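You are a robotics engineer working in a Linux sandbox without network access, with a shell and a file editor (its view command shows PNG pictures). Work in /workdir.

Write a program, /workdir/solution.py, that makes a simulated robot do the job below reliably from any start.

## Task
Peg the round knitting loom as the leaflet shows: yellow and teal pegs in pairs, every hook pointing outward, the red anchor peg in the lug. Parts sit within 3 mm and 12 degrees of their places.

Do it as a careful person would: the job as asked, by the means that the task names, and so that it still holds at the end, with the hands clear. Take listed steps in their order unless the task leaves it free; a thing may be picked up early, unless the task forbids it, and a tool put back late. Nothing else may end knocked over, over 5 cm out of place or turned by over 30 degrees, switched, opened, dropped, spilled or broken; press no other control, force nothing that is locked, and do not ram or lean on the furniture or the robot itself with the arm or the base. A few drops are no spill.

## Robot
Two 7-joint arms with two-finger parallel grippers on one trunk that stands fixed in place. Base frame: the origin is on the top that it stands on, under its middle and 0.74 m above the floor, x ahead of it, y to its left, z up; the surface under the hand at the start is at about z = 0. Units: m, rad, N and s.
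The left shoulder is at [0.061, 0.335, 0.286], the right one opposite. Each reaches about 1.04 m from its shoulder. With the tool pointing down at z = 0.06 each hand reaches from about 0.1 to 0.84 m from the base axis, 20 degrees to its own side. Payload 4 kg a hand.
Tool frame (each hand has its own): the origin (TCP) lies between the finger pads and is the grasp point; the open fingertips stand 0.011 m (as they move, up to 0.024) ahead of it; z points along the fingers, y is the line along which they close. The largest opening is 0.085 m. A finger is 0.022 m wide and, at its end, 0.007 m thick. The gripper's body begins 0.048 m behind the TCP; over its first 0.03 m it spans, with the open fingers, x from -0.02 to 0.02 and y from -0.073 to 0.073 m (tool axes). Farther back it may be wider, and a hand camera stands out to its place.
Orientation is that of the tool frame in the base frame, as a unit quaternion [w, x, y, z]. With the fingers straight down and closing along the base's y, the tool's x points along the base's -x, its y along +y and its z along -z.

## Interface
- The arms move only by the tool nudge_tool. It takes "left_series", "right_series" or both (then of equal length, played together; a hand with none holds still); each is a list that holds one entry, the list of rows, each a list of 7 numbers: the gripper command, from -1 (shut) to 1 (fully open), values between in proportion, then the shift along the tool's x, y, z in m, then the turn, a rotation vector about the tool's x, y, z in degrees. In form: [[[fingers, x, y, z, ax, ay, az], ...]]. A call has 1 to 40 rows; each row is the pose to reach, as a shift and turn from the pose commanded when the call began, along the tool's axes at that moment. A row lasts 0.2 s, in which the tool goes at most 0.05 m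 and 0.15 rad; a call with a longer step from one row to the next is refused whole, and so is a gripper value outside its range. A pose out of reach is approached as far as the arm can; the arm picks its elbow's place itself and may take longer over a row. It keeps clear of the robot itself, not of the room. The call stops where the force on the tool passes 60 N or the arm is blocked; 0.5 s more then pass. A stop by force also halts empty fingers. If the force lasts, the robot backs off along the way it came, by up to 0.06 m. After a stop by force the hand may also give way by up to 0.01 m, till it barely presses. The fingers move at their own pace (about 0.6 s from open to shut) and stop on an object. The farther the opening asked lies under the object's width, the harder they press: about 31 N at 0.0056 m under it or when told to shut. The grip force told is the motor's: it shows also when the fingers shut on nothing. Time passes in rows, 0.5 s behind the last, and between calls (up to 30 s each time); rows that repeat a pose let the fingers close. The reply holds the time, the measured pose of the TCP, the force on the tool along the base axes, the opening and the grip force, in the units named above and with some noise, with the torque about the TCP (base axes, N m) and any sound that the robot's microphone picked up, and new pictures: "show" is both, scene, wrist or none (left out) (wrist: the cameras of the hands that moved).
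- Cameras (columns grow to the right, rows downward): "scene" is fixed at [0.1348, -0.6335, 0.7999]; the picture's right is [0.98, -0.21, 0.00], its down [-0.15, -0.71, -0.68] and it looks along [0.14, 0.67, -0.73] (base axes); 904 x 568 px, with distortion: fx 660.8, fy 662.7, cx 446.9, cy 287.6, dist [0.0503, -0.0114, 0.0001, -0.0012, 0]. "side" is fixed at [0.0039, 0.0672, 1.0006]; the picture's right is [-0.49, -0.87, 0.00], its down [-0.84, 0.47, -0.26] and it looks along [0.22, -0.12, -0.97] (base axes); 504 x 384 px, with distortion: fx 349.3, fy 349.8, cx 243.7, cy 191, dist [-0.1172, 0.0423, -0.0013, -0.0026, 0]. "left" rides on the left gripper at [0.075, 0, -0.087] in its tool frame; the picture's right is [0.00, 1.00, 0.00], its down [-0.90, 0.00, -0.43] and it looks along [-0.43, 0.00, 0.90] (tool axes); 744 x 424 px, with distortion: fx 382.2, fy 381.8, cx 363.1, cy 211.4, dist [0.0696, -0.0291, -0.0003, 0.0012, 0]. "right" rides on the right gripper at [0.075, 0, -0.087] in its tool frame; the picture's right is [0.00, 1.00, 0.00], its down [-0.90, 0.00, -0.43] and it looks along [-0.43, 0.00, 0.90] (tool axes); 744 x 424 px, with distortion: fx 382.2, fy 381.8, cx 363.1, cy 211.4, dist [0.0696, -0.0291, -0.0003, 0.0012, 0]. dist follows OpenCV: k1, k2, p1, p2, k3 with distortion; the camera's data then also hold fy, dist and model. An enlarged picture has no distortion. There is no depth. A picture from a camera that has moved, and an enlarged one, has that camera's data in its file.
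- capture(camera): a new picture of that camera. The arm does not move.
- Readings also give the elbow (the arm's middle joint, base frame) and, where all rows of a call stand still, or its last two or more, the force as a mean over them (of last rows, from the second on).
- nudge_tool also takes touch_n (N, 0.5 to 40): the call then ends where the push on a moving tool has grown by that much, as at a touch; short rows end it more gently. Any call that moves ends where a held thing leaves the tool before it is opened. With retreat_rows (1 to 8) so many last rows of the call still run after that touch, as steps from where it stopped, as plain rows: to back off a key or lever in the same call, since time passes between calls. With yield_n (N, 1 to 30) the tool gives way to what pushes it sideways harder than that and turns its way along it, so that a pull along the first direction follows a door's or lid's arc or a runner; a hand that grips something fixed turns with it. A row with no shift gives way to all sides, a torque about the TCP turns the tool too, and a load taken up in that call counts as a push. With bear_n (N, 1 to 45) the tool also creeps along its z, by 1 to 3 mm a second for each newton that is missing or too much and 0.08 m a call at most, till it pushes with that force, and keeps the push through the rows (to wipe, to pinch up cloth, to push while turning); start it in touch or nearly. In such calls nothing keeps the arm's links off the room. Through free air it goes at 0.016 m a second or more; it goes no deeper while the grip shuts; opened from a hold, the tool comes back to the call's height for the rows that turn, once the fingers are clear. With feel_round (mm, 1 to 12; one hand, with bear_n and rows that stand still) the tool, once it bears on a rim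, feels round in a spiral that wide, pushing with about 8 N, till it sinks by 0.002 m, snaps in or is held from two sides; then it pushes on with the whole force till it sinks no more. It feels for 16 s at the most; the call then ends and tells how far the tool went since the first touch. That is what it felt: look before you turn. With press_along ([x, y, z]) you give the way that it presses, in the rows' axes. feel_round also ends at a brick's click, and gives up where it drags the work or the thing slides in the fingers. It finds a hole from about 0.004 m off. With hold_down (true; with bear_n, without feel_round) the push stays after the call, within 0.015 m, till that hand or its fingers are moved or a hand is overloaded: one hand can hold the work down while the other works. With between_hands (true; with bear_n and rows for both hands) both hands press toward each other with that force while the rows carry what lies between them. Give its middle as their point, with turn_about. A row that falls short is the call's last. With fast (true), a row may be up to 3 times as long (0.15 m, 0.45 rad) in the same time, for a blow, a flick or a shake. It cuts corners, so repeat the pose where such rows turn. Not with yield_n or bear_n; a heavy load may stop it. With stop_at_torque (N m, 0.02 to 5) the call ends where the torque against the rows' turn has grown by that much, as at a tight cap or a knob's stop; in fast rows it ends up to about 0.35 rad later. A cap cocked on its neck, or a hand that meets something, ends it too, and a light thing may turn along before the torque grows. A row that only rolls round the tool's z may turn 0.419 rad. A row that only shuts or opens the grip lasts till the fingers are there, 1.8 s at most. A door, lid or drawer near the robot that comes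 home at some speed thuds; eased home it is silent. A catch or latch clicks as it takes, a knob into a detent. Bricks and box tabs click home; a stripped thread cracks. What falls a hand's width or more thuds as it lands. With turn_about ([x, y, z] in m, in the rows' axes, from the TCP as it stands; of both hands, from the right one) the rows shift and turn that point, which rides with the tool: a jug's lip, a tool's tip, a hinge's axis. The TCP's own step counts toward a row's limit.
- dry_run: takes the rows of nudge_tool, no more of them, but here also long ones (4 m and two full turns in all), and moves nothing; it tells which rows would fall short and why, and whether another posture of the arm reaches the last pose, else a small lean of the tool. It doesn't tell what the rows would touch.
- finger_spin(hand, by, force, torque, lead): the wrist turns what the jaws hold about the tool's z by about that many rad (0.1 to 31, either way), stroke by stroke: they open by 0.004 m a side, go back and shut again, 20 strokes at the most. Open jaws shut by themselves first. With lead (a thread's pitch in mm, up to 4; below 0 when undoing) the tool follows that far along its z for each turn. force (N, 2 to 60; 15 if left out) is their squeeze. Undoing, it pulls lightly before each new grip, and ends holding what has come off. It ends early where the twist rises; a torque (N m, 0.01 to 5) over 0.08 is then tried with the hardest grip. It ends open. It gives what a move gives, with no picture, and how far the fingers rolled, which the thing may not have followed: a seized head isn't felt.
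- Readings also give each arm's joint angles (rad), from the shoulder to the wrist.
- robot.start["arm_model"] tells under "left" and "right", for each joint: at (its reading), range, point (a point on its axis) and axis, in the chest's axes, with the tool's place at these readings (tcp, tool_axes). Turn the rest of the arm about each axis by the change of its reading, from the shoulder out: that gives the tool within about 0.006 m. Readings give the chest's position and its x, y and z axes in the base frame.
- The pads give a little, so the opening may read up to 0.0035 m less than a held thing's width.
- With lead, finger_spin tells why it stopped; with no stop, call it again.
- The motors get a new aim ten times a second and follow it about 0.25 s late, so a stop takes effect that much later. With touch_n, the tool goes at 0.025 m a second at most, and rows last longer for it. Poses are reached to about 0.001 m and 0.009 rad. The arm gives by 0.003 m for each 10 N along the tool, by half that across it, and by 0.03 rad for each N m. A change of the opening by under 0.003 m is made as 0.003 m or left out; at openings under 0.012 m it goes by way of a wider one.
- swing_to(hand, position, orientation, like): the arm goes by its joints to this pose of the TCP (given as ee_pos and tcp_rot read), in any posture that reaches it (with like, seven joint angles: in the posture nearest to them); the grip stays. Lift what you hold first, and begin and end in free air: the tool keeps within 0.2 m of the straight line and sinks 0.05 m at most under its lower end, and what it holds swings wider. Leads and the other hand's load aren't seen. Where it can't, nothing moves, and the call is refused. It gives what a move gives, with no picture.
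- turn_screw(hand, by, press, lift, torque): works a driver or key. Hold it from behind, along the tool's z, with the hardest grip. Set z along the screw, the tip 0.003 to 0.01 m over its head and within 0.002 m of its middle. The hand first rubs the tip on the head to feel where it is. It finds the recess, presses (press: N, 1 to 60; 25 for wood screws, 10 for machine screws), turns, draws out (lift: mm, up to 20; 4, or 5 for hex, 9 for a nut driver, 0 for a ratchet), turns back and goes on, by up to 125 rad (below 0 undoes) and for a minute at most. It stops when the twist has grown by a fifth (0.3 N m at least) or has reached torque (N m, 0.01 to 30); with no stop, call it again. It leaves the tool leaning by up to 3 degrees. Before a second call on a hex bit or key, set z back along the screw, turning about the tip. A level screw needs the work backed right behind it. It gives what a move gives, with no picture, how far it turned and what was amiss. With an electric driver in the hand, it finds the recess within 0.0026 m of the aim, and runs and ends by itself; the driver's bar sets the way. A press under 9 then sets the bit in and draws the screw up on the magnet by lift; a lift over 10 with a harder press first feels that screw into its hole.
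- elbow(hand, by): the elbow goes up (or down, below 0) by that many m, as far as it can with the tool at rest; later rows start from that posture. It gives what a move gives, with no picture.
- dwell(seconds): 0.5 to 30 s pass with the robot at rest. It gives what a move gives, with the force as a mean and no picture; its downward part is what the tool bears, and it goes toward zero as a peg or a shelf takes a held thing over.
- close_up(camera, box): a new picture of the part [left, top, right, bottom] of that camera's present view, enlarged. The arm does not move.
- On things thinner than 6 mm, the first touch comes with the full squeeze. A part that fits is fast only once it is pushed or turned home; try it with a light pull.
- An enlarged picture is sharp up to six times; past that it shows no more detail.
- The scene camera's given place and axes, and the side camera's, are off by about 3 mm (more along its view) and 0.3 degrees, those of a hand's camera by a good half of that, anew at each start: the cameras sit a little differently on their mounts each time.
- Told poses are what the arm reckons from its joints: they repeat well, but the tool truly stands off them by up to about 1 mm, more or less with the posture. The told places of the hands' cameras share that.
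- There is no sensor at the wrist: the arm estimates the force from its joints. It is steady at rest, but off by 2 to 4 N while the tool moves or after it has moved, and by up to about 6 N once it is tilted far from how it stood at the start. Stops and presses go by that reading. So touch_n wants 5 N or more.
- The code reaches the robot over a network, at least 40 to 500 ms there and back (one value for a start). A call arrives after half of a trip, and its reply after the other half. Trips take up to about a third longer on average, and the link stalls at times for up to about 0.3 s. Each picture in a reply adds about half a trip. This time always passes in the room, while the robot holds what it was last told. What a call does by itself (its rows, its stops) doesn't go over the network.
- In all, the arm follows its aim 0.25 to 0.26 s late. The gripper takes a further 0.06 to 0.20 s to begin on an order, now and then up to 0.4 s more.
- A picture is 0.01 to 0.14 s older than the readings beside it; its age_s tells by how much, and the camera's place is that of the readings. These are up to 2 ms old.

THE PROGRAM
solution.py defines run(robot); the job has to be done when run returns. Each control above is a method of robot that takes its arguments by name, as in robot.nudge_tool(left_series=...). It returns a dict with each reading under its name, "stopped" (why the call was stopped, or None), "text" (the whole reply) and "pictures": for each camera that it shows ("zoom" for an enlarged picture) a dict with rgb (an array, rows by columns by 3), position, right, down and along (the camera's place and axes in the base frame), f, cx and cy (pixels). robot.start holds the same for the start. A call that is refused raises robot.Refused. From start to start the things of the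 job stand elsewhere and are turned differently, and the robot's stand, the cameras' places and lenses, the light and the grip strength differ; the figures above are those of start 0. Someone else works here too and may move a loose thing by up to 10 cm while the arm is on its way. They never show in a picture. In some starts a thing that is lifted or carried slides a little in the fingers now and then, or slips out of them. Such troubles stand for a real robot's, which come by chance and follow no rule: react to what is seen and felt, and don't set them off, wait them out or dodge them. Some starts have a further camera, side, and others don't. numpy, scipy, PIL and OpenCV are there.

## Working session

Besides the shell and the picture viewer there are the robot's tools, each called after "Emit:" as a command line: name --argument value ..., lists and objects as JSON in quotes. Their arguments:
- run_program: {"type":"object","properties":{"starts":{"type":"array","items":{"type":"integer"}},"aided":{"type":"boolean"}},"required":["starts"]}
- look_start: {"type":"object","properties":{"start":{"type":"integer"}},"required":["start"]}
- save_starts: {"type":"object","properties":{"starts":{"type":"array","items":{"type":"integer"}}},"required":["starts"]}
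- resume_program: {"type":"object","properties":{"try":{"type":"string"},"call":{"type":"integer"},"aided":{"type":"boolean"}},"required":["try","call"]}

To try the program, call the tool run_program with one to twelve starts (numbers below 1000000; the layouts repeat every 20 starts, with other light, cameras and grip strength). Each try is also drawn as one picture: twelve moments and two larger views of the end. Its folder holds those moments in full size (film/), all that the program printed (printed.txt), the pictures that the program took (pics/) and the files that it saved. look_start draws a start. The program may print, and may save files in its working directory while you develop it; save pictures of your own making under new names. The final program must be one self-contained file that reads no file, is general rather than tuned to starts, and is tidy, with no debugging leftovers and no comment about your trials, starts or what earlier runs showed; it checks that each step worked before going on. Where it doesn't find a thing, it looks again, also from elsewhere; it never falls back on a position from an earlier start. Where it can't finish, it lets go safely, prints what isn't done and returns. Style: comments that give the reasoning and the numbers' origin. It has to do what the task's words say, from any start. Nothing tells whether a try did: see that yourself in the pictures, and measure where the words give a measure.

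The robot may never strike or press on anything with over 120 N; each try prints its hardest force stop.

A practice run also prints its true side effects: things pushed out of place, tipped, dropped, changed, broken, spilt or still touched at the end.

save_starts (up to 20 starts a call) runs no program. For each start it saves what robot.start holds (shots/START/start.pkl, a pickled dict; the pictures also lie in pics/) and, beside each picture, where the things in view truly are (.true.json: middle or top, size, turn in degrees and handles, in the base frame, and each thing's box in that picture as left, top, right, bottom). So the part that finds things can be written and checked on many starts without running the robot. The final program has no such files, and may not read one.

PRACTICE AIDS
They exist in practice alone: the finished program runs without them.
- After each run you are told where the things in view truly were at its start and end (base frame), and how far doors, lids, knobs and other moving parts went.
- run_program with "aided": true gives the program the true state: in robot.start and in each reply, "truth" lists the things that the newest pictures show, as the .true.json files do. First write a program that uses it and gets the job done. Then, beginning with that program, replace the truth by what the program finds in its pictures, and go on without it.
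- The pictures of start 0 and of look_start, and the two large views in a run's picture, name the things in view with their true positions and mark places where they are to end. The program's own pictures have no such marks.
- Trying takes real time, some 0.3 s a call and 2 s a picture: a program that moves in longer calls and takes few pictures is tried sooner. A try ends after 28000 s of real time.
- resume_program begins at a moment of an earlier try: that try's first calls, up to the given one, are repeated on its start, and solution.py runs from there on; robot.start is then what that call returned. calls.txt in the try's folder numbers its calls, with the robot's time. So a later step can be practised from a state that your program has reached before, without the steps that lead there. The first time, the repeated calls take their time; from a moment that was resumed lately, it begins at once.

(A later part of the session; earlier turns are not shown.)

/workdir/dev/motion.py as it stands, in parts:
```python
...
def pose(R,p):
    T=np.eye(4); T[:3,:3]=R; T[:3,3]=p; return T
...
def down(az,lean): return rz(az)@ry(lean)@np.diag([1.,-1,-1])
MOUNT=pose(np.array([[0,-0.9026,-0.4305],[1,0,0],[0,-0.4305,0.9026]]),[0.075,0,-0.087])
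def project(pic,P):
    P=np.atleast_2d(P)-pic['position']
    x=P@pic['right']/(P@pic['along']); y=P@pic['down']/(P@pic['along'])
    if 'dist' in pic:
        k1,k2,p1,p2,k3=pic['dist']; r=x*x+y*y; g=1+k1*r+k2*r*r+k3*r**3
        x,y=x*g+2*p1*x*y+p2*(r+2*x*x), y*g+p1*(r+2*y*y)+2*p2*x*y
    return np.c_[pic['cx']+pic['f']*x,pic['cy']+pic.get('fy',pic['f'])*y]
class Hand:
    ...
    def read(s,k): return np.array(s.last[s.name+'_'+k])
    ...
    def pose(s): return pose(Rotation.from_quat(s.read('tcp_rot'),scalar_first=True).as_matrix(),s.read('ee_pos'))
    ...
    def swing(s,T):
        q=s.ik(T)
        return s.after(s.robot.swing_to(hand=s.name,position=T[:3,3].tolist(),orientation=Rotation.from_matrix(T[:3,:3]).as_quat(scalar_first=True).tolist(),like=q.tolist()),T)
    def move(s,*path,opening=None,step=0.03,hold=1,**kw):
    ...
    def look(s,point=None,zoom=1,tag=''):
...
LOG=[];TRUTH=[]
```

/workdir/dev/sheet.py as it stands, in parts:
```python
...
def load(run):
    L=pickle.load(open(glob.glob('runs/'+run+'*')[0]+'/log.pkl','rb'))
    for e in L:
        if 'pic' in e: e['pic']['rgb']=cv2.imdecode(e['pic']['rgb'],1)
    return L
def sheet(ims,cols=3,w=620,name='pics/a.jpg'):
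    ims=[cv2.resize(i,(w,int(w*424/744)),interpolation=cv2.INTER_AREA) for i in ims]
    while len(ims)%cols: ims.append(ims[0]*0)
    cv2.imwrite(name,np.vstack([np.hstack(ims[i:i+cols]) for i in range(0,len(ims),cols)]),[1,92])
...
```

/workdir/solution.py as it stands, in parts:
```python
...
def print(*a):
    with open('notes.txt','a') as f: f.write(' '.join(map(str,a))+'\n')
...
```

Emit:
run_program --starts '[1,2,3,4,5,7,8,9]' --aided true

```text
start 1: the program ran to its end; ended at 386 s after 233 calls; force stops 0; side effects: none; picture: runs/007_start1/film.png
truly, at the start (base frame, m): loom peg middle [0.24, -0.35, 0.042], turned -90.0 degrees; loom peg middle [0.24, 0.045, 0.042], turned -90.0 degrees; loom peg middle [0.31, 0.045, 0.042], turned -90.0 degrees; loom peg middle [0.31, -0.305, 0.042], turned -90.0 degrees; loom peg middle [0.31, 0.135, 0.042], turned -90.0 degrees; loom peg middle [0.31, -0.35, 0.042], turned -90.0 degrees; loom peg middle [0.24, 0.09, 0.042], turned -90.0 degrees; loom peg middle [0.24, -0.305, 0.042], turned -90.0 degrees; loom peg middle [0.31, -0.395, 0.042], turned -90.0 degrees; loom peg middle [0.24, 0.135, 0.042], turned -90.0 degrees; loom peg middle [0.24, -0.395, 0.042], turned -90.0 degrees; loom peg middle [0.31, 0.09, 0.042], turned -90.0 degrees; anchor peg middle [0.41, -0.321, 0.03], turned 7.0 degrees; knitting loom leaflet middle [0.635, -0.13, 0.133], turned -90.0 degrees; loom project board middle [0.357, -0.13, 0.014], turned -90.0 degrees; loom ring middle [0.298, -0.13, 0.02], turned -90.0 degrees
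truly, at the end (base frame, m): loom peg middle [0.274, -0.262, 0.014], turned -156.0 degrees; loom peg middle [0.265, -0.177, 0.046], turned -45.0 degrees; loom peg middle [0.295, -0.194, 0.046], turned -15.0 degrees; loom peg middle [0.248, -0.113, 0.046], turned -105.0 degrees; loom peg middle [0.295, -0.066, 0.046], turned -165.0 degrees; loom peg middle [0.248, -0.147, 0.046], turned -75.0 degrees; loom peg middle [0.359, -0.083, 0.046], turned 137.0 degrees; loom peg middle [0.329, -0.194, 0.046], turned 15.0 degrees; loom peg middle [0.359, -0.177, 0.046], turned 45.0 degrees; loom peg middle [0.329, -0.066, 0.046], turned 167.0 degrees; loom peg middle [0.265, -0.083, 0.046], turned -135.0 degrees; loom peg middle [0.376, -0.113, 0.046], turned 105.0 degrees; anchor peg middle [0.236, -0.13, 0.038], turned 86.0 degrees; loom ring middle [0.298, -0.13, 0.02], turned -90.0 degrees; loom project board middle [0.357, -0.13, 0.014], turned -90.0 degrees; knitting loom leaflet middle [0.635, -0.13, 0.133], turned -90.0 degrees

start 2: the program ran to its end; ended at 380 s after 239 calls; force stops 0; side effects: none; picture: runs/007_start2/film.png
truly, at the start (base frame, m): loom peg middle [0.24, -0.25, 0.042], turned -90.0 degrees; loom peg middle [0.24, 0.145, 0.042], turned -90.0 degrees; loom peg middle [0.31, 0.145, 0.042], turned -90.0 degrees; loom peg middle [0.31, -0.205, 0.042], turned -90.0 degrees; loom peg middle [0.31, 0.235, 0.042], turned -90.0 degrees; loom peg middle [0.31, -0.25, 0.042], turned -90.0 degrees; loom peg middle [0.24, 0.19, 0.042], turned -90.0 degrees; loom peg middle [0.24, -0.205, 0.042], turned -90.0 degrees; loom peg middle [0.31, -0.295, 0.042], turned -90.0 degrees; loom peg middle [0.24, 0.235, 0.042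], turned -90.0 degrees; loom peg middle [0.24, -0.295, 0.042], turned -90.0 degrees; loom peg middle [0.31, 0.19, 0.042], turned -90.0 degrees; anchor peg middle [0.44, -0.003, 0.03], turned 174.0 degrees; knitting loom leaflet middle [0.635, -0.03, 0.133], turned -90.0 degrees; loom project board middle [0.357, -0.03, 0.014], turned -90.0 degrees; loom ring middle [0.298, -0.03, 0.02], turned -90.0 degrees
truly, at the end (base frame, m): loom peg middle [0.329, 0.034, 0.046], turned 165.0 degrees; loom peg middle [0.248, -0.047, 0.046], turned -75.0 degrees; loom peg middle [0.295, -0.094, 0.046], turned -15.0 degrees; loom peg middle [0.265, 0.017, 0.046], turned -135.0 degrees; loom peg middle [0.265, -0.077, 0.046], turned -45.0 degrees; loom peg middle [0.376, -0.047, 0.046], turned 75.0 degrees; loom peg middle [0.359, 0.017, 0.046], turned 135.0 degrees; loom peg middle [0.248, -0.013, 0.046], turned -105.0 degrees; loom peg middle [0.359, -0.077, 0.046], turned 45.0 degrees; loom peg middle [0.295, 0.034, 0.046], turned -165.0 degrees; loom peg middle [0.329, -0.094, 0.046], turned 15.0 degrees; loom peg middle [0.376, -0.013, 0.046], turned 105.0 degrees; anchor peg middle [0.22, -0.03, 0.038], turned 90.0 degrees; red jumper middle [0.183, -0.699, 0.028], its own corners (two of the hem, then the upper outer ends) [[0.192, -0.606, 0.005], [0.236, -0.811, 0.002], [0.173, -0.72, 0.001], [0.161, -0.707, 0.001]], the middle of its top edge [0.255, -0.723, 0.002], 15% lying open

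start 3: the program ran to its end; ended at 376 s after 239 calls; force stops 0; side effects: none; picture: runs/007_start3/film.png
truly, at the start (base frame, m): loom peg middle [0.24, -0.25, 0.042], turned -90.0 degrees; loom peg middle [0.24, 0.145, 0.042], turned -90.0 degrees; loom peg middle [0.31, 0.145, 0.042], turned -90.0 degrees; loom peg middle [0.31, -0.205, 0.042], turned -90.0 degrees; loom peg middle [0.31, 0.235, 0.042], turned -90.0 degrees; loom peg middle [0.31, -0.25, 0.042], turned -90.0 degrees; loom peg middle [0.24, 0.19, 0.042], turned -90.0 degrees; loom peg middle [0.24, -0.205, 0.042], turned -90.0 degrees; loom peg middle [0.31, -0.295, 0.042], turned -90.0 degrees; loom peg middle [0.24, 0.235, 0.042], turned -90.0 degrees; loom peg middle [0.24, -0.295, 0.042], turned -90.0 degrees; loom peg middle [0.31, 0.19, 0.042], turned -90.0 degrees; anchor peg middle [0.426, -0.047, 0.03], turned -133.0 degrees; knitting loom leaflet middle [0.635, -0.03, 0.133], turned -90.0 degrees; loom project board middle [0.357, -0.03, 0.014], turned -90.0 degrees; loom ring middle [0.298, -0.03, 0.02], turned -90.0 degrees
truly, at the end (base frame, m): loom peg middle [0.329, 0.034, 0.046], turned 165.0 degrees; loom peg middle [0.265, -0.077, 0.046], turned -45.0 degrees; loom peg middle [0.295, -0.094, 0.046], turned -15.0 degrees; loom peg middle [0.265, 0.017, 0.046], turned -135.0 degrees; loom peg middle [0.248, -0.047, 0.046], turned -75.0 degrees; loom peg middle [0.376, -0.047, 0.046], turned 75.0 degrees; loom peg middle [0.359, 0.017, 0.046], turned 135.0 degrees; loom peg middle [0.248, -0.013, 0.046], turned -105.0 degrees; loom peg middle [0.359, -0.077, 0.046], turned 45.0 degrees; loom peg middle [0.295, 0.034, 0.046], turned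 -165.0 degrees; loom peg middle [0.329, -0.094, 0.046], turned 15.0 degrees; loom peg middle [0.376, -0.013, 0.046], turned 105.0 degrees; anchor peg middle [0.22, -0.03, 0.038], turned -90.0 degrees; red jumper middle [0.183, -0.699, 0.028], its own corners (two of the hem, then the upper outer ends) [[0.192, -0.606, 0.005], [0.236, -0.811, 0.002], [0.173, -0.72, 0.001], [0.161, -0.707, 0.001]], the middle of its top edge [0.255, -0.723, 0.002], 15% lying open

start 4: the program ran to its end; ended at 376 s after 239 calls; force stops 0; side effects: none; picture: runs/007_start4/film.png
truly, at the start (base frame, m): loom peg middle [0.24, -0.3, 0.042], turned -90.0 degrees; loom peg middle [0.24, 0.095, 0.042], turned -90.0 degrees; loom peg middle [0.31, 0.095, 0.042], turned -90.0 degrees; loom peg middle [0.31, -0.255, 0.042], turned -90.0 degrees; loom peg middle [0.31, 0.185, 0.042], turned -90.0 degrees; loom peg middle [0.31, -0.3, 0.042], turned -90.0 degrees; loom peg middle [0.24, 0.14, 0.042], turned -90.0 degrees; loom peg middle [0.24, -0.255, 0.042], turned -90.0 degrees; loom peg middle [0.31, -0.345, 0.042], turned -90.0 degrees; loom peg middle [0.24, 0.185, 0.042], turned -90.0 degrees; loom peg middle [0.24, -0.345, 0.042], turned -90.0 degrees; loom peg middle [0.31, 0.14, 0.042], turned -90.0 degrees; anchor peg middle [0.356, -0.31, 0.03], turned 8.0 degrees; knitting loom leaflet middle [0.635, -0.08, 0.133], turned -90.0 degrees; loom project board middle [0.357, -0.08, 0.014], turned -90.0 degrees; loom ring middle [0.298, -0.08, 0.02], turned -90.0 degrees
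truly, at the end (base frame, m): loom peg middle [0.376, -0.097, 0.046], turned 75.0 degrees; loom peg middle [0.265, -0.127, 0.046], turned -43.0 degrees; loom peg middle [0.295, -0.144, 0.046], turned -15.0 degrees; loom peg middle [0.248, -0.063, 0.046], turned -103.0 degrees; loom peg middle [0.33, -0.016, 0.046], turned 165.0 degrees; loom peg middle [0.359, -0.127, 0.046], turned 45.0 degrees; loom peg middle [0.359, -0.033, 0.046], turned 135.0 degrees; loom peg middle [0.265, -0.033, 0.046], turned -135.0 degrees; loom peg middle [0.248, -0.097, 0.046], turned -75.0 degrees; loom peg middle [0.295, -0.016, 0.046], turned -165.0 degrees; loom peg middle [0.329, -0.144, 0.046], turned 15.0 degrees; loom peg middle [0.376, -0.063, 0.046], turned 107.0 degrees; anchor peg middle [0.22, -0.08, 0.038], turned 90.0 degrees; loom ring middle [0.298, -0.08, 0.02], turned -90.0 degrees; loom project board middle [0.357, -0.08, 0.014], turned -90.0 degrees

start 5: the program ran to its end; ended at 391 s after 239 calls; force stops 0; side effects: none; picture: runs/007_start5/film.png
truly, at the start (base frame, m): loom peg middle [0.24, -0.25, 0.042], turned -90.0 degrees; loom peg middle [0.24, 0.145, 0.042], turned -90.0 degrees; loom peg middle [0.31, 0.145, 0.042], turned -90.0 degrees; loom peg middle [0.31, -0.205, 0.042], turned -90.0 degrees; loom peg middle [0.31, 0.235, 0.042], turned -90.0 degrees; loom peg middle [0.31, -0.25, 0.042], turned -90.0 degrees; loom peg middle [0.24, 0.19, 0.042], turned -90.0 degrees; loom peg middle [0.24, -0.205, 0.042], turned -90.0 degrees; loom peg middle [0.31, -0.295, 0.042], turned -90.0 degrees; loom peg middle [0.24, 0.235, 0.042], turned -90.0 degrees; loom peg middle [0.24, -0.295, 0.042], turned -90.0 degrees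; loom peg middle [0.31, 0.19, 0.042], turned -90.0 degrees; anchor peg middle [0.363, -0.141, 0.03], turned -97.0 degrees; knitting loom leaflet middle [0.635, -0.03, 0.133], turned -90.0 degrees; loom project board middle [0.357, -0.03, 0.014], turned -90.0 degrees; loom ring middle [0.298, -0.03, 0.02], turned -90.0 degrees
truly, at the end (base frame, m): loom peg middle [0.329, 0.035, 0.046], turned 165.0 degrees; loom peg middle [0.248, -0.047, 0.046], turned -75.0 degrees; loom peg middle [0.295, -0.094, 0.046], turned -15.0 degrees; loom peg middle [0.265, 0.017, 0.046], turned -132.0 degrees; loom peg middle [0.265, -0.077, 0.046], turned -45.0 degrees; loom peg middle [0.376, -0.047, 0.046], turned 75.0 degrees; loom peg middle [0.359, 0.017, 0.046], turned 135.0 degrees; loom peg middle [0.248, -0.012, 0.046], turned -105.0 degrees; loom peg middle [0.359, -0.077, 0.046], turned 45.0 degrees; loom peg middle [0.295, 0.034, 0.046], turned -165.0 degrees; loom peg middle [0.329, -0.094, 0.046], turned 15.0 degrees; loom peg middle [0.376, -0.013, 0.046], turned 105.0 degrees; anchor peg middle [0.22, -0.03, 0.038], turned -90.0 degrees; red jumper middle [0.183, -0.699, 0.028], its own corners (two of the hem, then the upper outer ends) [[0.192, -0.606, 0.005], [0.236, -0.811, 0.002], [0.173, -0.72, 0.001], [0.161, -0.707, 0.001]], the middle of its top edge [0.255, -0.723, 0.002], 15% lying open

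start 7: the program ran to its end; ended at 385 s after 239 calls; force stops 0; side effects: none; picture: runs/007_start7/film.png
truly, at the start (base frame, m): loom peg middle [0.19, -0.15, 0.042], turned -90.0 degrees; loom peg middle [0.19, 0.245, 0.042], turned -90.0 degrees; loom peg middle [0.26, 0.245, 0.042], turned -90.0 degrees; loom peg middle [0.26, -0.105, 0.042], turned -90.0 degrees; loom peg middle [0.26, 0.335, 0.042], turned -90.0 degrees; loom peg middle [0.26, -0.15, 0.042], turned -90.0 degrees; loom peg middle [0.19, 0.29, 0.042], turned -90.0 degrees; loom peg middle [0.19, -0.105, 0.042], turned -90.0 degrees; loom peg middle [0.26, -0.195, 0.042], turned -90.0 degrees; loom peg middle [0.19, 0.335, 0.042], turned -90.0 degrees; loom peg middle [0.19, -0.195, 0.042], turned -90.0 degrees; loom peg middle [0.26, 0.29, 0.042], turned -90.0 degrees; anchor peg middle [0.295, -0.09, 0.03], turned -41.0 degrees; knitting loom leaflet middle [0.585, 0.07, 0.133], turned -90.0 degrees; loom ring middle [0.248, 0.07, 0.02], turned -90.0 degrees; loom project board middle [0.307, 0.07, 0.014], turned -90.0 degrees
truly, at the end (base frame, m): loom peg middle [0.326, 0.053, 0.046], turned 75.0 degrees; loom peg middle [0.198, 0.053, 0.046], turned -75.0 degrees; loom peg middle [0.309, 0.117, 0.046], turned 135.0 degrees; loom peg middle [0.215, 0.117, 0.046], turned -135.0 degrees; loom peg middle [0.279, 0.134, 0.046], turned 165.0 degrees; loom peg middle [0.245, 0.134, 0.046], turned -162.0 degrees; loom peg middle [0.326, 0.088, 0.046], turned 105.0 degrees; loom peg middle [0.279, 0.006, 0.046], turned 15.0 degrees; loom peg middle [0.309, 0.023, 0.046], turned 45.0 degrees; loom peg middle [0.215, 0.023, 0.046], turned -45.0 degrees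; loom peg middle [0.244, 0.006, 0.046], turned -15.0 degrees; loom peg middle [0.198, 0.087, 0.046], turned -105.0 degrees; anchor peg middle [0.17, 0.07, 0.038], turned -90.0 degrees; red jumper middle [0.133, -0.599, 0.028], its own corners (two of the hem, then the upper outer ends) [[0.142, -0.506, 0.005], [0.186, -0.711, 0.002], [0.123, -0.62, 0.001], [0.111, -0.607, 0.001]], the middle of its top edge [0.205, -0.624, 0.002], 15% lying open; loom ring middle [0.248, 0.07, 0.02], turned -90.0 degrees; loom project board middle [0.307, 0.07, 0.014], turned -90.0 degrees

start 8: the program ran to its end; ended at 415 s after 239 calls; force stops 0; side effects: none; picture: runs/007_start8/film.png
truly, at the start (base frame, m): loom peg middle [0.24, -0.35, 0.042], turned -90.0 degrees; loom peg middle [0.24, 0.045, 0.042], turned -90.0 degrees; loom peg middle [0.31, 0.045, 0.042], turned -90.0 degrees; loom peg middle [0.31, -0.305, 0.042], turned -90.0 degrees; loom peg middle [0.31, 0.135, 0.042], turned -90.0 degrees; loom peg middle [0.31, -0.35, 0.042], turned -90.0 degrees; loom peg middle [0.24, 0.09, 0.042], turned -90.0 degrees; loom peg middle [0.24, -0.305, 0.042], turned -90.0 degrees; loom peg middle [0.31, -0.395, 0.042], turned -90.0 degrees; loom peg middle [0.24, 0.135, 0.042], turned -90.0 degrees; loom peg middle [0.24, -0.395, 0.042], turned -90.0 degrees; loom peg middle [0.31, 0.09, 0.042], turned -90.0 degrees; anchor peg middle [0.475, -0.33, 0.03], turned 1.0 degrees; knitting loom leaflet middle [0.635, -0.13, 0.133], turned -90.0 degrees; loom project board middle [0.357, -0.13, 0.014], turned -90.0 degrees; loom ring middle [0.298, -0.13, 0.02], turned -90.0 degrees
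truly, at the end (base frame, m): loom peg middle [0.376, -0.147, 0.046], turned 75.0 degrees; loom peg middle [0.265, -0.177, 0.046], turned -45.0 degrees; loom peg middle [0.294, -0.194, 0.046], turned -15.0 degrees; loom peg middle [0.248, -0.112, 0.046], turned -105.0 degrees; loom peg middle [0.295, -0.066, 0.046], turned -165.0 degrees; loom peg middle [0.248, -0.147, 0.046], turned -75.0 degrees; loom peg middle [0.359, -0.083, 0.046], turned 135.0 degrees; loom peg middle [0.329, -0.194, 0.046], turned 15.0 degrees; loom peg middle [0.359, -0.177, 0.046], turned 45.0 degrees; loom peg middle [0.329, -0.066, 0.046], turned 165.0 degrees; loom peg middle [0.265, -0.083, 0.046], turned -135.0 degrees; loom peg middle [0.376, -0.113, 0.046], turned 105.0 degrees; anchor peg middle [0.22, -0.13, 0.038], turned 89.0 degrees; loom ring middle [0.298, -0.13, 0.02], turned -90.0 degrees; loom project board middle [0.357, -0.13, 0.014], turned -90.0 degrees; knitting loom leaflet middle [0.635, -0.13, 0.133], turned -90.0 degrees

start 9: the program ran to its end; ended at 434 s after 239 calls; force stops 0; side effects: none; picture: runs/007_start9/film.png
truly, at the start (base frame, m): loom peg middle [0.24, -0.2, 0.042], turned -90.0 degrees; loom peg middle [0.24, 0.195, 0.042], turned -90.0 degrees; loom peg middle [0.31, 0.195, 0.042], turned -90.0 degrees; loom peg middle [0.31, -0.155, 0.042], turned -90.0 degrees; loom peg middle [0.31, 0.285, 0.042], turned -90.0 degrees; loom peg middle [0.31, -0.2, 0.042], turned -90.0 degrees; loom peg middle [0.24, 0.24, 0.042], turned -90.0 degrees; loom peg middle [0.24, -0.155, 0.042], turned -90.0 degrees; loom peg middle [0.31, -0.245, 0.042], turned -90.0 degrees; loom peg middle [0.24, 0.285, 0.042], turned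 -90.0 degrees; loom peg middle [0.24, -0.245, 0.042], turned -90.0 degrees; loom peg middle [0.31, 0.24, 0.042], turned -90.0 degrees; anchor peg middle [0.367, -0.091, 0.03], turned 61.0 degrees; knitting loom leaflet middle [0.635, 0.02, 0.133], turned -90.0 degrees; loom project board middle [0.357, 0.02, 0.014], turned -90.0 degrees; loom ring middle [0.298, 0.02, 0.02], turned -90.0 degrees
truly, at the end (base frame, m): loom peg middle [0.359, -0.027, 0.046], turned 45.0 degrees; loom peg middle [0.248, 0.003, 0.046], turned -75.0 degrees; loom peg middle [0.294, -0.044, 0.046], turned -15.0 degrees; loom peg middle [0.265, 0.067, 0.046], turned -135.0 degrees; loom peg middle [0.265, -0.027, 0.046], turned -45.0 degrees; loom peg middle [0.295, 0.084, 0.046], turned -165.0 degrees; loom peg middle [0.376, 0.037, 0.046], turned 105.0 degrees; loom peg middle [0.248, 0.037, 0.046], turned -105.0 degrees; loom peg middle [0.376, 0.003, 0.046], turned 75.0 degrees; loom peg middle [0.329, 0.084, 0.046], turned 165.0 degrees; loom peg middle [0.33, -0.044, 0.046], turned 15.0 degrees; loom peg middle [0.359, 0.067, 0.046], turned 135.0 degrees; anchor peg middle [0.22, 0.02, 0.038], turned 90.0 degrees; red jumper middle [0.183, -0.649, 0.028], its own corners (two of the hem, then the upper outer ends) [[0.192, -0.556, 0.005], [0.236, -0.761, 0.002], [0.173, -0.67, 0.001], [0.161, -0.657, 0.001]], the middle of its top edge [0.255, -0.673, 0.002], 15% lying open
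```

```bash
cd /workdir; cut -c1-330 runs/007_start1/notes.txt; for i in 2 3 4 5 7 8 9; do echo == $i; grep -E '^R |!!|blocked|tilt [2-9]|tilt [1-9][0-9]' runs/007_start$i/notes.txt | cut -c1-200; done; grep anchor runs/007*/notes.txt | cut -c1-120
```

```text
Y195 r True lift [ 0.4  0.2 -0.2] yaw 0 tilt 0 w 12.8 | held [ 0.6 -0.4  0. ] yaw 0 tilt 0 w 12.8
Y315 r True lift [0.9 0.  0.1] yaw 0 tilt 0 w 12.8 | held [ 0.8 -0.1 -0.2] yaw 0 tilt 0 w 12.8
!! right stopped in row 17 (right hand): the held thing left the tool; the commanded pose is now the measured one [-13.6 -34.9   6.3]  position: [0.0, 0.0001, 0.2858]
chest axes: [[1.0, 0.0, 0.0], [0.0, 1.0, 0.0], [0.0, 0.0, 1.0]]
stopped in row 17 (right hand): the held thing left the tool; the commanded pose is now the measured one
Y345 r False lift [ 0.1 -0.2  0.2] yaw 0 tilt 0 w 12.8 | held [ 49.3 -44.9 -75. ] yaw 37 tilt 0 w 0.0
[{'name': 'loom peg', 'centre': [0.274, -0.262, 0.014], 'size': [0.013, 0.019, 0.058], 'yaw': -156.0, 'tilt': 88, 'foot_top_z': [0.002, 0.026]}]
Y105 l True lift [-0.4  0.2  0.3] yaw 0 tilt 0 w 12.8 | held [-0.3  0.5  0. ] yaw 0 tilt 0 w 12.8
Y225 l True lift [0.4 0.1 0. ] yaw 0 tilt 0 w 12.8 | held [-0.  -0.6  0.5] yaw 0 tilt 0 w 12.8
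Y75 l True lift [ 0.6  0.2 -0.4] yaw 0 tilt 0 w 12.8 | held [ 0.3 -0.4  0.7] yaw 2 tilt 0 w 12.8
T255 l True lift [-0.   0.  -0.5] yaw 0 tilt 0 w 12.8 | held [ 0.6 -0.2  0.4] yaw 0 tilt 0 w 12.8
T15 l True lift [ 0.6 -0.3 -0.5] yaw 0 tilt 0 w 12.8 | held [0.  0.1 0.6] yaw 0 tilt 0 w 12.8
T45 l True lift [ 0.3 -0.4 -0.5] yaw 0 tilt 1 w 12.8 | held [ 0.2 -0.8  0. ] yaw 2 tilt 0 w 12.8
T165 r True lift [0.7 0.  0.1] yaw 0 tilt 0 w 12.8 | held [ 0.7 -0.1  0.4] yaw 0 tilt 0 w 12.8
T285 r True lift [0.4 0.6 0.3] yaw 0 tilt 0 w 12.8 | held [0.9 0.3 0.2] yaw 0 tilt 0 w 12.8
T135 r True lift [ 0.5  0.1 -0.2] yaw 0 tilt 0 w 12.8 | held [0.6 0.1 0.1] yaw 0 tilt 1 w 12.8
anchor [0.41, -0.321, 0.03] 7.0 [([0.41, -0.321, 0.03], 7.0)]
R r True lift [-0.2  0.7 -0.2] yaw 0 tilt 2 w 18.9 | held [0.7 0.3 2.1] yaw 8 tilt 5 w 18.4
== 2
R r True lift [-0.1  0.7 -0.3] yaw 0 tilt 1 w 18.5 | held [ 0.9 -0.6  0.4] yaw -1 tilt 1 w 18.5
== 3
R r True lift [0.3 0.4 0.2] yaw 0 tilt 0 w 18.4 | held [-0.2  0.2  0.6] yaw 0 tilt 0 w 18.4
== 4
T15 l True lift [0.6 0.2 0.1] yaw 0 tilt 1 w 12.8 | held [-0.7  0.2  0.2] yaw 3 tilt 2 w 12.8
R r True lift [-0.1  0.   0.1] yaw 0 tilt 1 w 18.5 | held [-0.1  0.3 -0.3] yaw 0 tilt 1 w 18.5
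== 5
R r True lift [0.4 0.8 0.2] yaw 0 tilt 1 w 18.5 | held [ 0.8  1.1 -0.1] yaw 0 tilt 0 w 18.5
== 7
R r True lift [ 0.7 -0.8 -0.3] yaw 0 tilt 2 w 18.7 | held [ 0.8  0.  -0.4] yaw 0 tilt 2 w 18.7
== 8
R r True lift [-0.1  0.  -0.3] yaw -1 tilt 1 w 18.5 | held [0.4 0.5 0.2] yaw -1 tilt 0 w 18.5
== 9
R r True lift [-0.3  0.1 -0.4] yaw 0 tilt 1 w 18.4 | held [-0.3  0.1 -0.2] yaw 0 tilt 1 w 18.4
runs/007_start1/notes.txt:anchor [0.41, -0.321, 0.03] 7.0 [([0.41, -0.321, 0.03], 7.0)]
runs/007_start2/notes.txt:anchor [0.44, -0.003, 0.03] 174.0 [([0.44, -0.003, 0.03], 174.0)]
runs/007_start3/notes.txt:anchor [0.426, -0.047, 0.03] -133.0 [([0.426, -0.047, 0.03], -133.0)]
runs/007_start4/notes.txt:anchor [0.356, -0.31, 0.03] 8.0 [([0.356, -0.31, 0.03], 7.0)]
runs/007_start5/notes.txt:anchor [0.363, -0.141, 0.03] -97.0 [([0.363, -0.141, 0.03], -97.0)]
runs/007_start7/notes.txt:anchor [0.295, -0.09, 0.03] -41.0 [([0.295, -0.09, 0.03], -41.0)]
runs/007_start8/notes.txt:anchor [0.475, -0.33, 0.03] 1.0 [([0.475, -0.33, 0.03], 1.0)]
runs/007_start9/notes.txt:anchor [0.367, -0.091, 0.03] 61.0 [([0.367, -0.091, 0.03], 61.0)]
```

```bash
cd /workdir; cp solution.py dev/aided1.py; cat dev/motion.py > solution.py; cat >> solution.py <<'EOF'
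def run(robot):
    L=Hand(robot,'left'); R=Hand(robot,'right')
    L.swing(pose(down(0,0),[0.33,0.40,0.3]))
    c=np.array([0.33,-0.18,0.17])
    R.swing(pose(down(0,0),c))
    Q=down(90,55); t=c+[0,0,0.08]
    T=pose(Q,t-Q@MOUNT[:3,2]*0.45-Q@MOUNT[:3,3]); L.swing(T)
    for az,op in ((0,0.013),(90,0.013),(90,0.03)):
        R.move(pose(down(az,0),c),opening=op,hold=3)
        L.look(t,1.7,tag='hand'); LOG[-1]['other']=R.pose; LOG[-1]['op']=R.read('grip_width')
    L.look(c,4,tag='hand'); LOG[-1]['other']=R.pose; LOG[-1]['op']=R.read('grip_width')
    pickle.dump(LOG,open('log.pkl','wb'))
EOF
```

```text
(no output)
```

Emit:
run_program --starts '[0]' --aided true

```text
start 0: the program ran to its end; ended at 27 s after 10 calls; force stops 0; side effects: none; picture: runs/008_start0/film.png
truly, at the start (base frame, m): loom peg middle [0.24, -0.25, 0.042], turned -90.0 degrees; loom peg middle [0.24, 0.145, 0.042], turned -90.0 degrees; loom peg middle [0.31, 0.145, 0.042], turned -90.0 degrees; loom peg middle [0.31, -0.205, 0.042], turned -90.0 degrees; loom peg middle [0.31, 0.235, 0.042], turned -90.0 degrees; loom peg middle [0.31, -0.25, 0.042], turned -90.0 degrees; loom peg middle [0.24, 0.19, 0.042], turned -90.0 degrees; loom peg middle [0.24, -0.205, 0.042], turned -90.0 degrees; loom peg middle [0.31, -0.295, 0.042], turned -90.0 degrees; loom peg middle [0.24, 0.235, 0.042], turned -90.0 degrees; loom peg middle [0.24, -0.295, 0.042], turned -90.0 degrees; loom peg middle [0.31, 0.19, 0.042], turned -90.0 degrees; anchor peg middle [0.443, -0.259, 0.03], turned 86.0 degrees; knitting loom leaflet middle [0.635, -0.03, 0.133], turned -90.0 degrees; loom project board middle [0.357, -0.03, 0.014], turned -90.0 degrees; loom ring middle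 [0.298, -0.03, 0.02], turned -90.0 degrees
truly, at the end (base frame, m): loom peg middle [0.24, -0.25, 0.042], turned -90.0 degrees; loom peg middle [0.24, 0.145, 0.042], turned -90.0 degrees; loom peg middle [0.31, 0.145, 0.042], turned -90.0 degrees; loom peg middle [0.31, -0.205, 0.042], turned -90.0 degrees; loom peg middle [0.31, 0.235, 0.042], turned -90.0 degrees; loom peg middle [0.31, -0.25, 0.042], turned -90.0 degrees; loom peg middle [0.24, 0.19, 0.042], turned -90.0 degrees; loom peg middle [0.24, -0.205, 0.042], turned -90.0 degrees; loom peg middle [0.31, -0.295, 0.042], turned -90.0 degrees; loom peg middle [0.24, 0.235, 0.042], turned -90.0 degrees; loom peg middle [0.24, -0.295, 0.042], turned -90.0 degrees; loom peg middle [0.31, 0.19, 0.042], turned -90.0 degrees; anchor peg middle [0.443, -0.259, 0.03], turned 86.0 degrees; loom ring middle [0.298, -0.03, 0.02], turned -90.0 degrees; loom project board middle [0.357, -0.03, 0.014], turned -90.0 degrees; knitting loom leaflet middle [0.635, -0.03, 0.133], turned -90.0 degrees
```

```bash
cd /workdir; python3 - <<'EOF'
exec(open('dev/motion.py').read()); import sys; sys.path.insert(0,'dev'); from sheet import load
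L=load('008'); ims=[]
for i,e in enumerate(L):
    T=e['other']; ax=0 if i==0 else 1
    s,hw,z0,z1=(3,120,-200,40) if i<3 else (7.2,50,-60,40)
    a,z=np.meshgrid(np.arange(-hw,hw,1/s),np.arange(z0,z1,1/s)); P=np.zeros(a.shape+(3,)); P[...,ax]=a; P[...,2]=z
    uv=project(e['pic'],(P.reshape(-1,3)*1e-3)@T[:3,:3].T+T[:3,3]).reshape(*a.shape,2).astype('f4')
    im=cv2.remap(e['pic']['rgb'][:,:,::-1].copy(),uv[...,0],uv[...,1],cv2.INTER_CUBIC); im=(255*(im/255)**0.6).astype('u1')
    st=20 if i<3 else 10
    for k in range(-hw,hw,st): x=int((k+hw)*s); im[::4,x]=(0,0,255); cv2.putText(im,str(k),(x,12),0,0.4,(0,0,255))
    for k in range(z0,z1,st): y=int((k-z0)*s); im[y,::4]=(0,0,255); cv2.putText(im,str(k),(0,y),0,0.4,(0,0,255))
    ims.append(cv2.resize(im,(720,720))); print(e['op'])
cv2.imwrite('pics/a.jpg',np.vstack([np.hstack(ims[:2]),np.hstack(ims[2:])]))
EOF
```

```text
0.0128
0.0128
0.0296
0.0296
```

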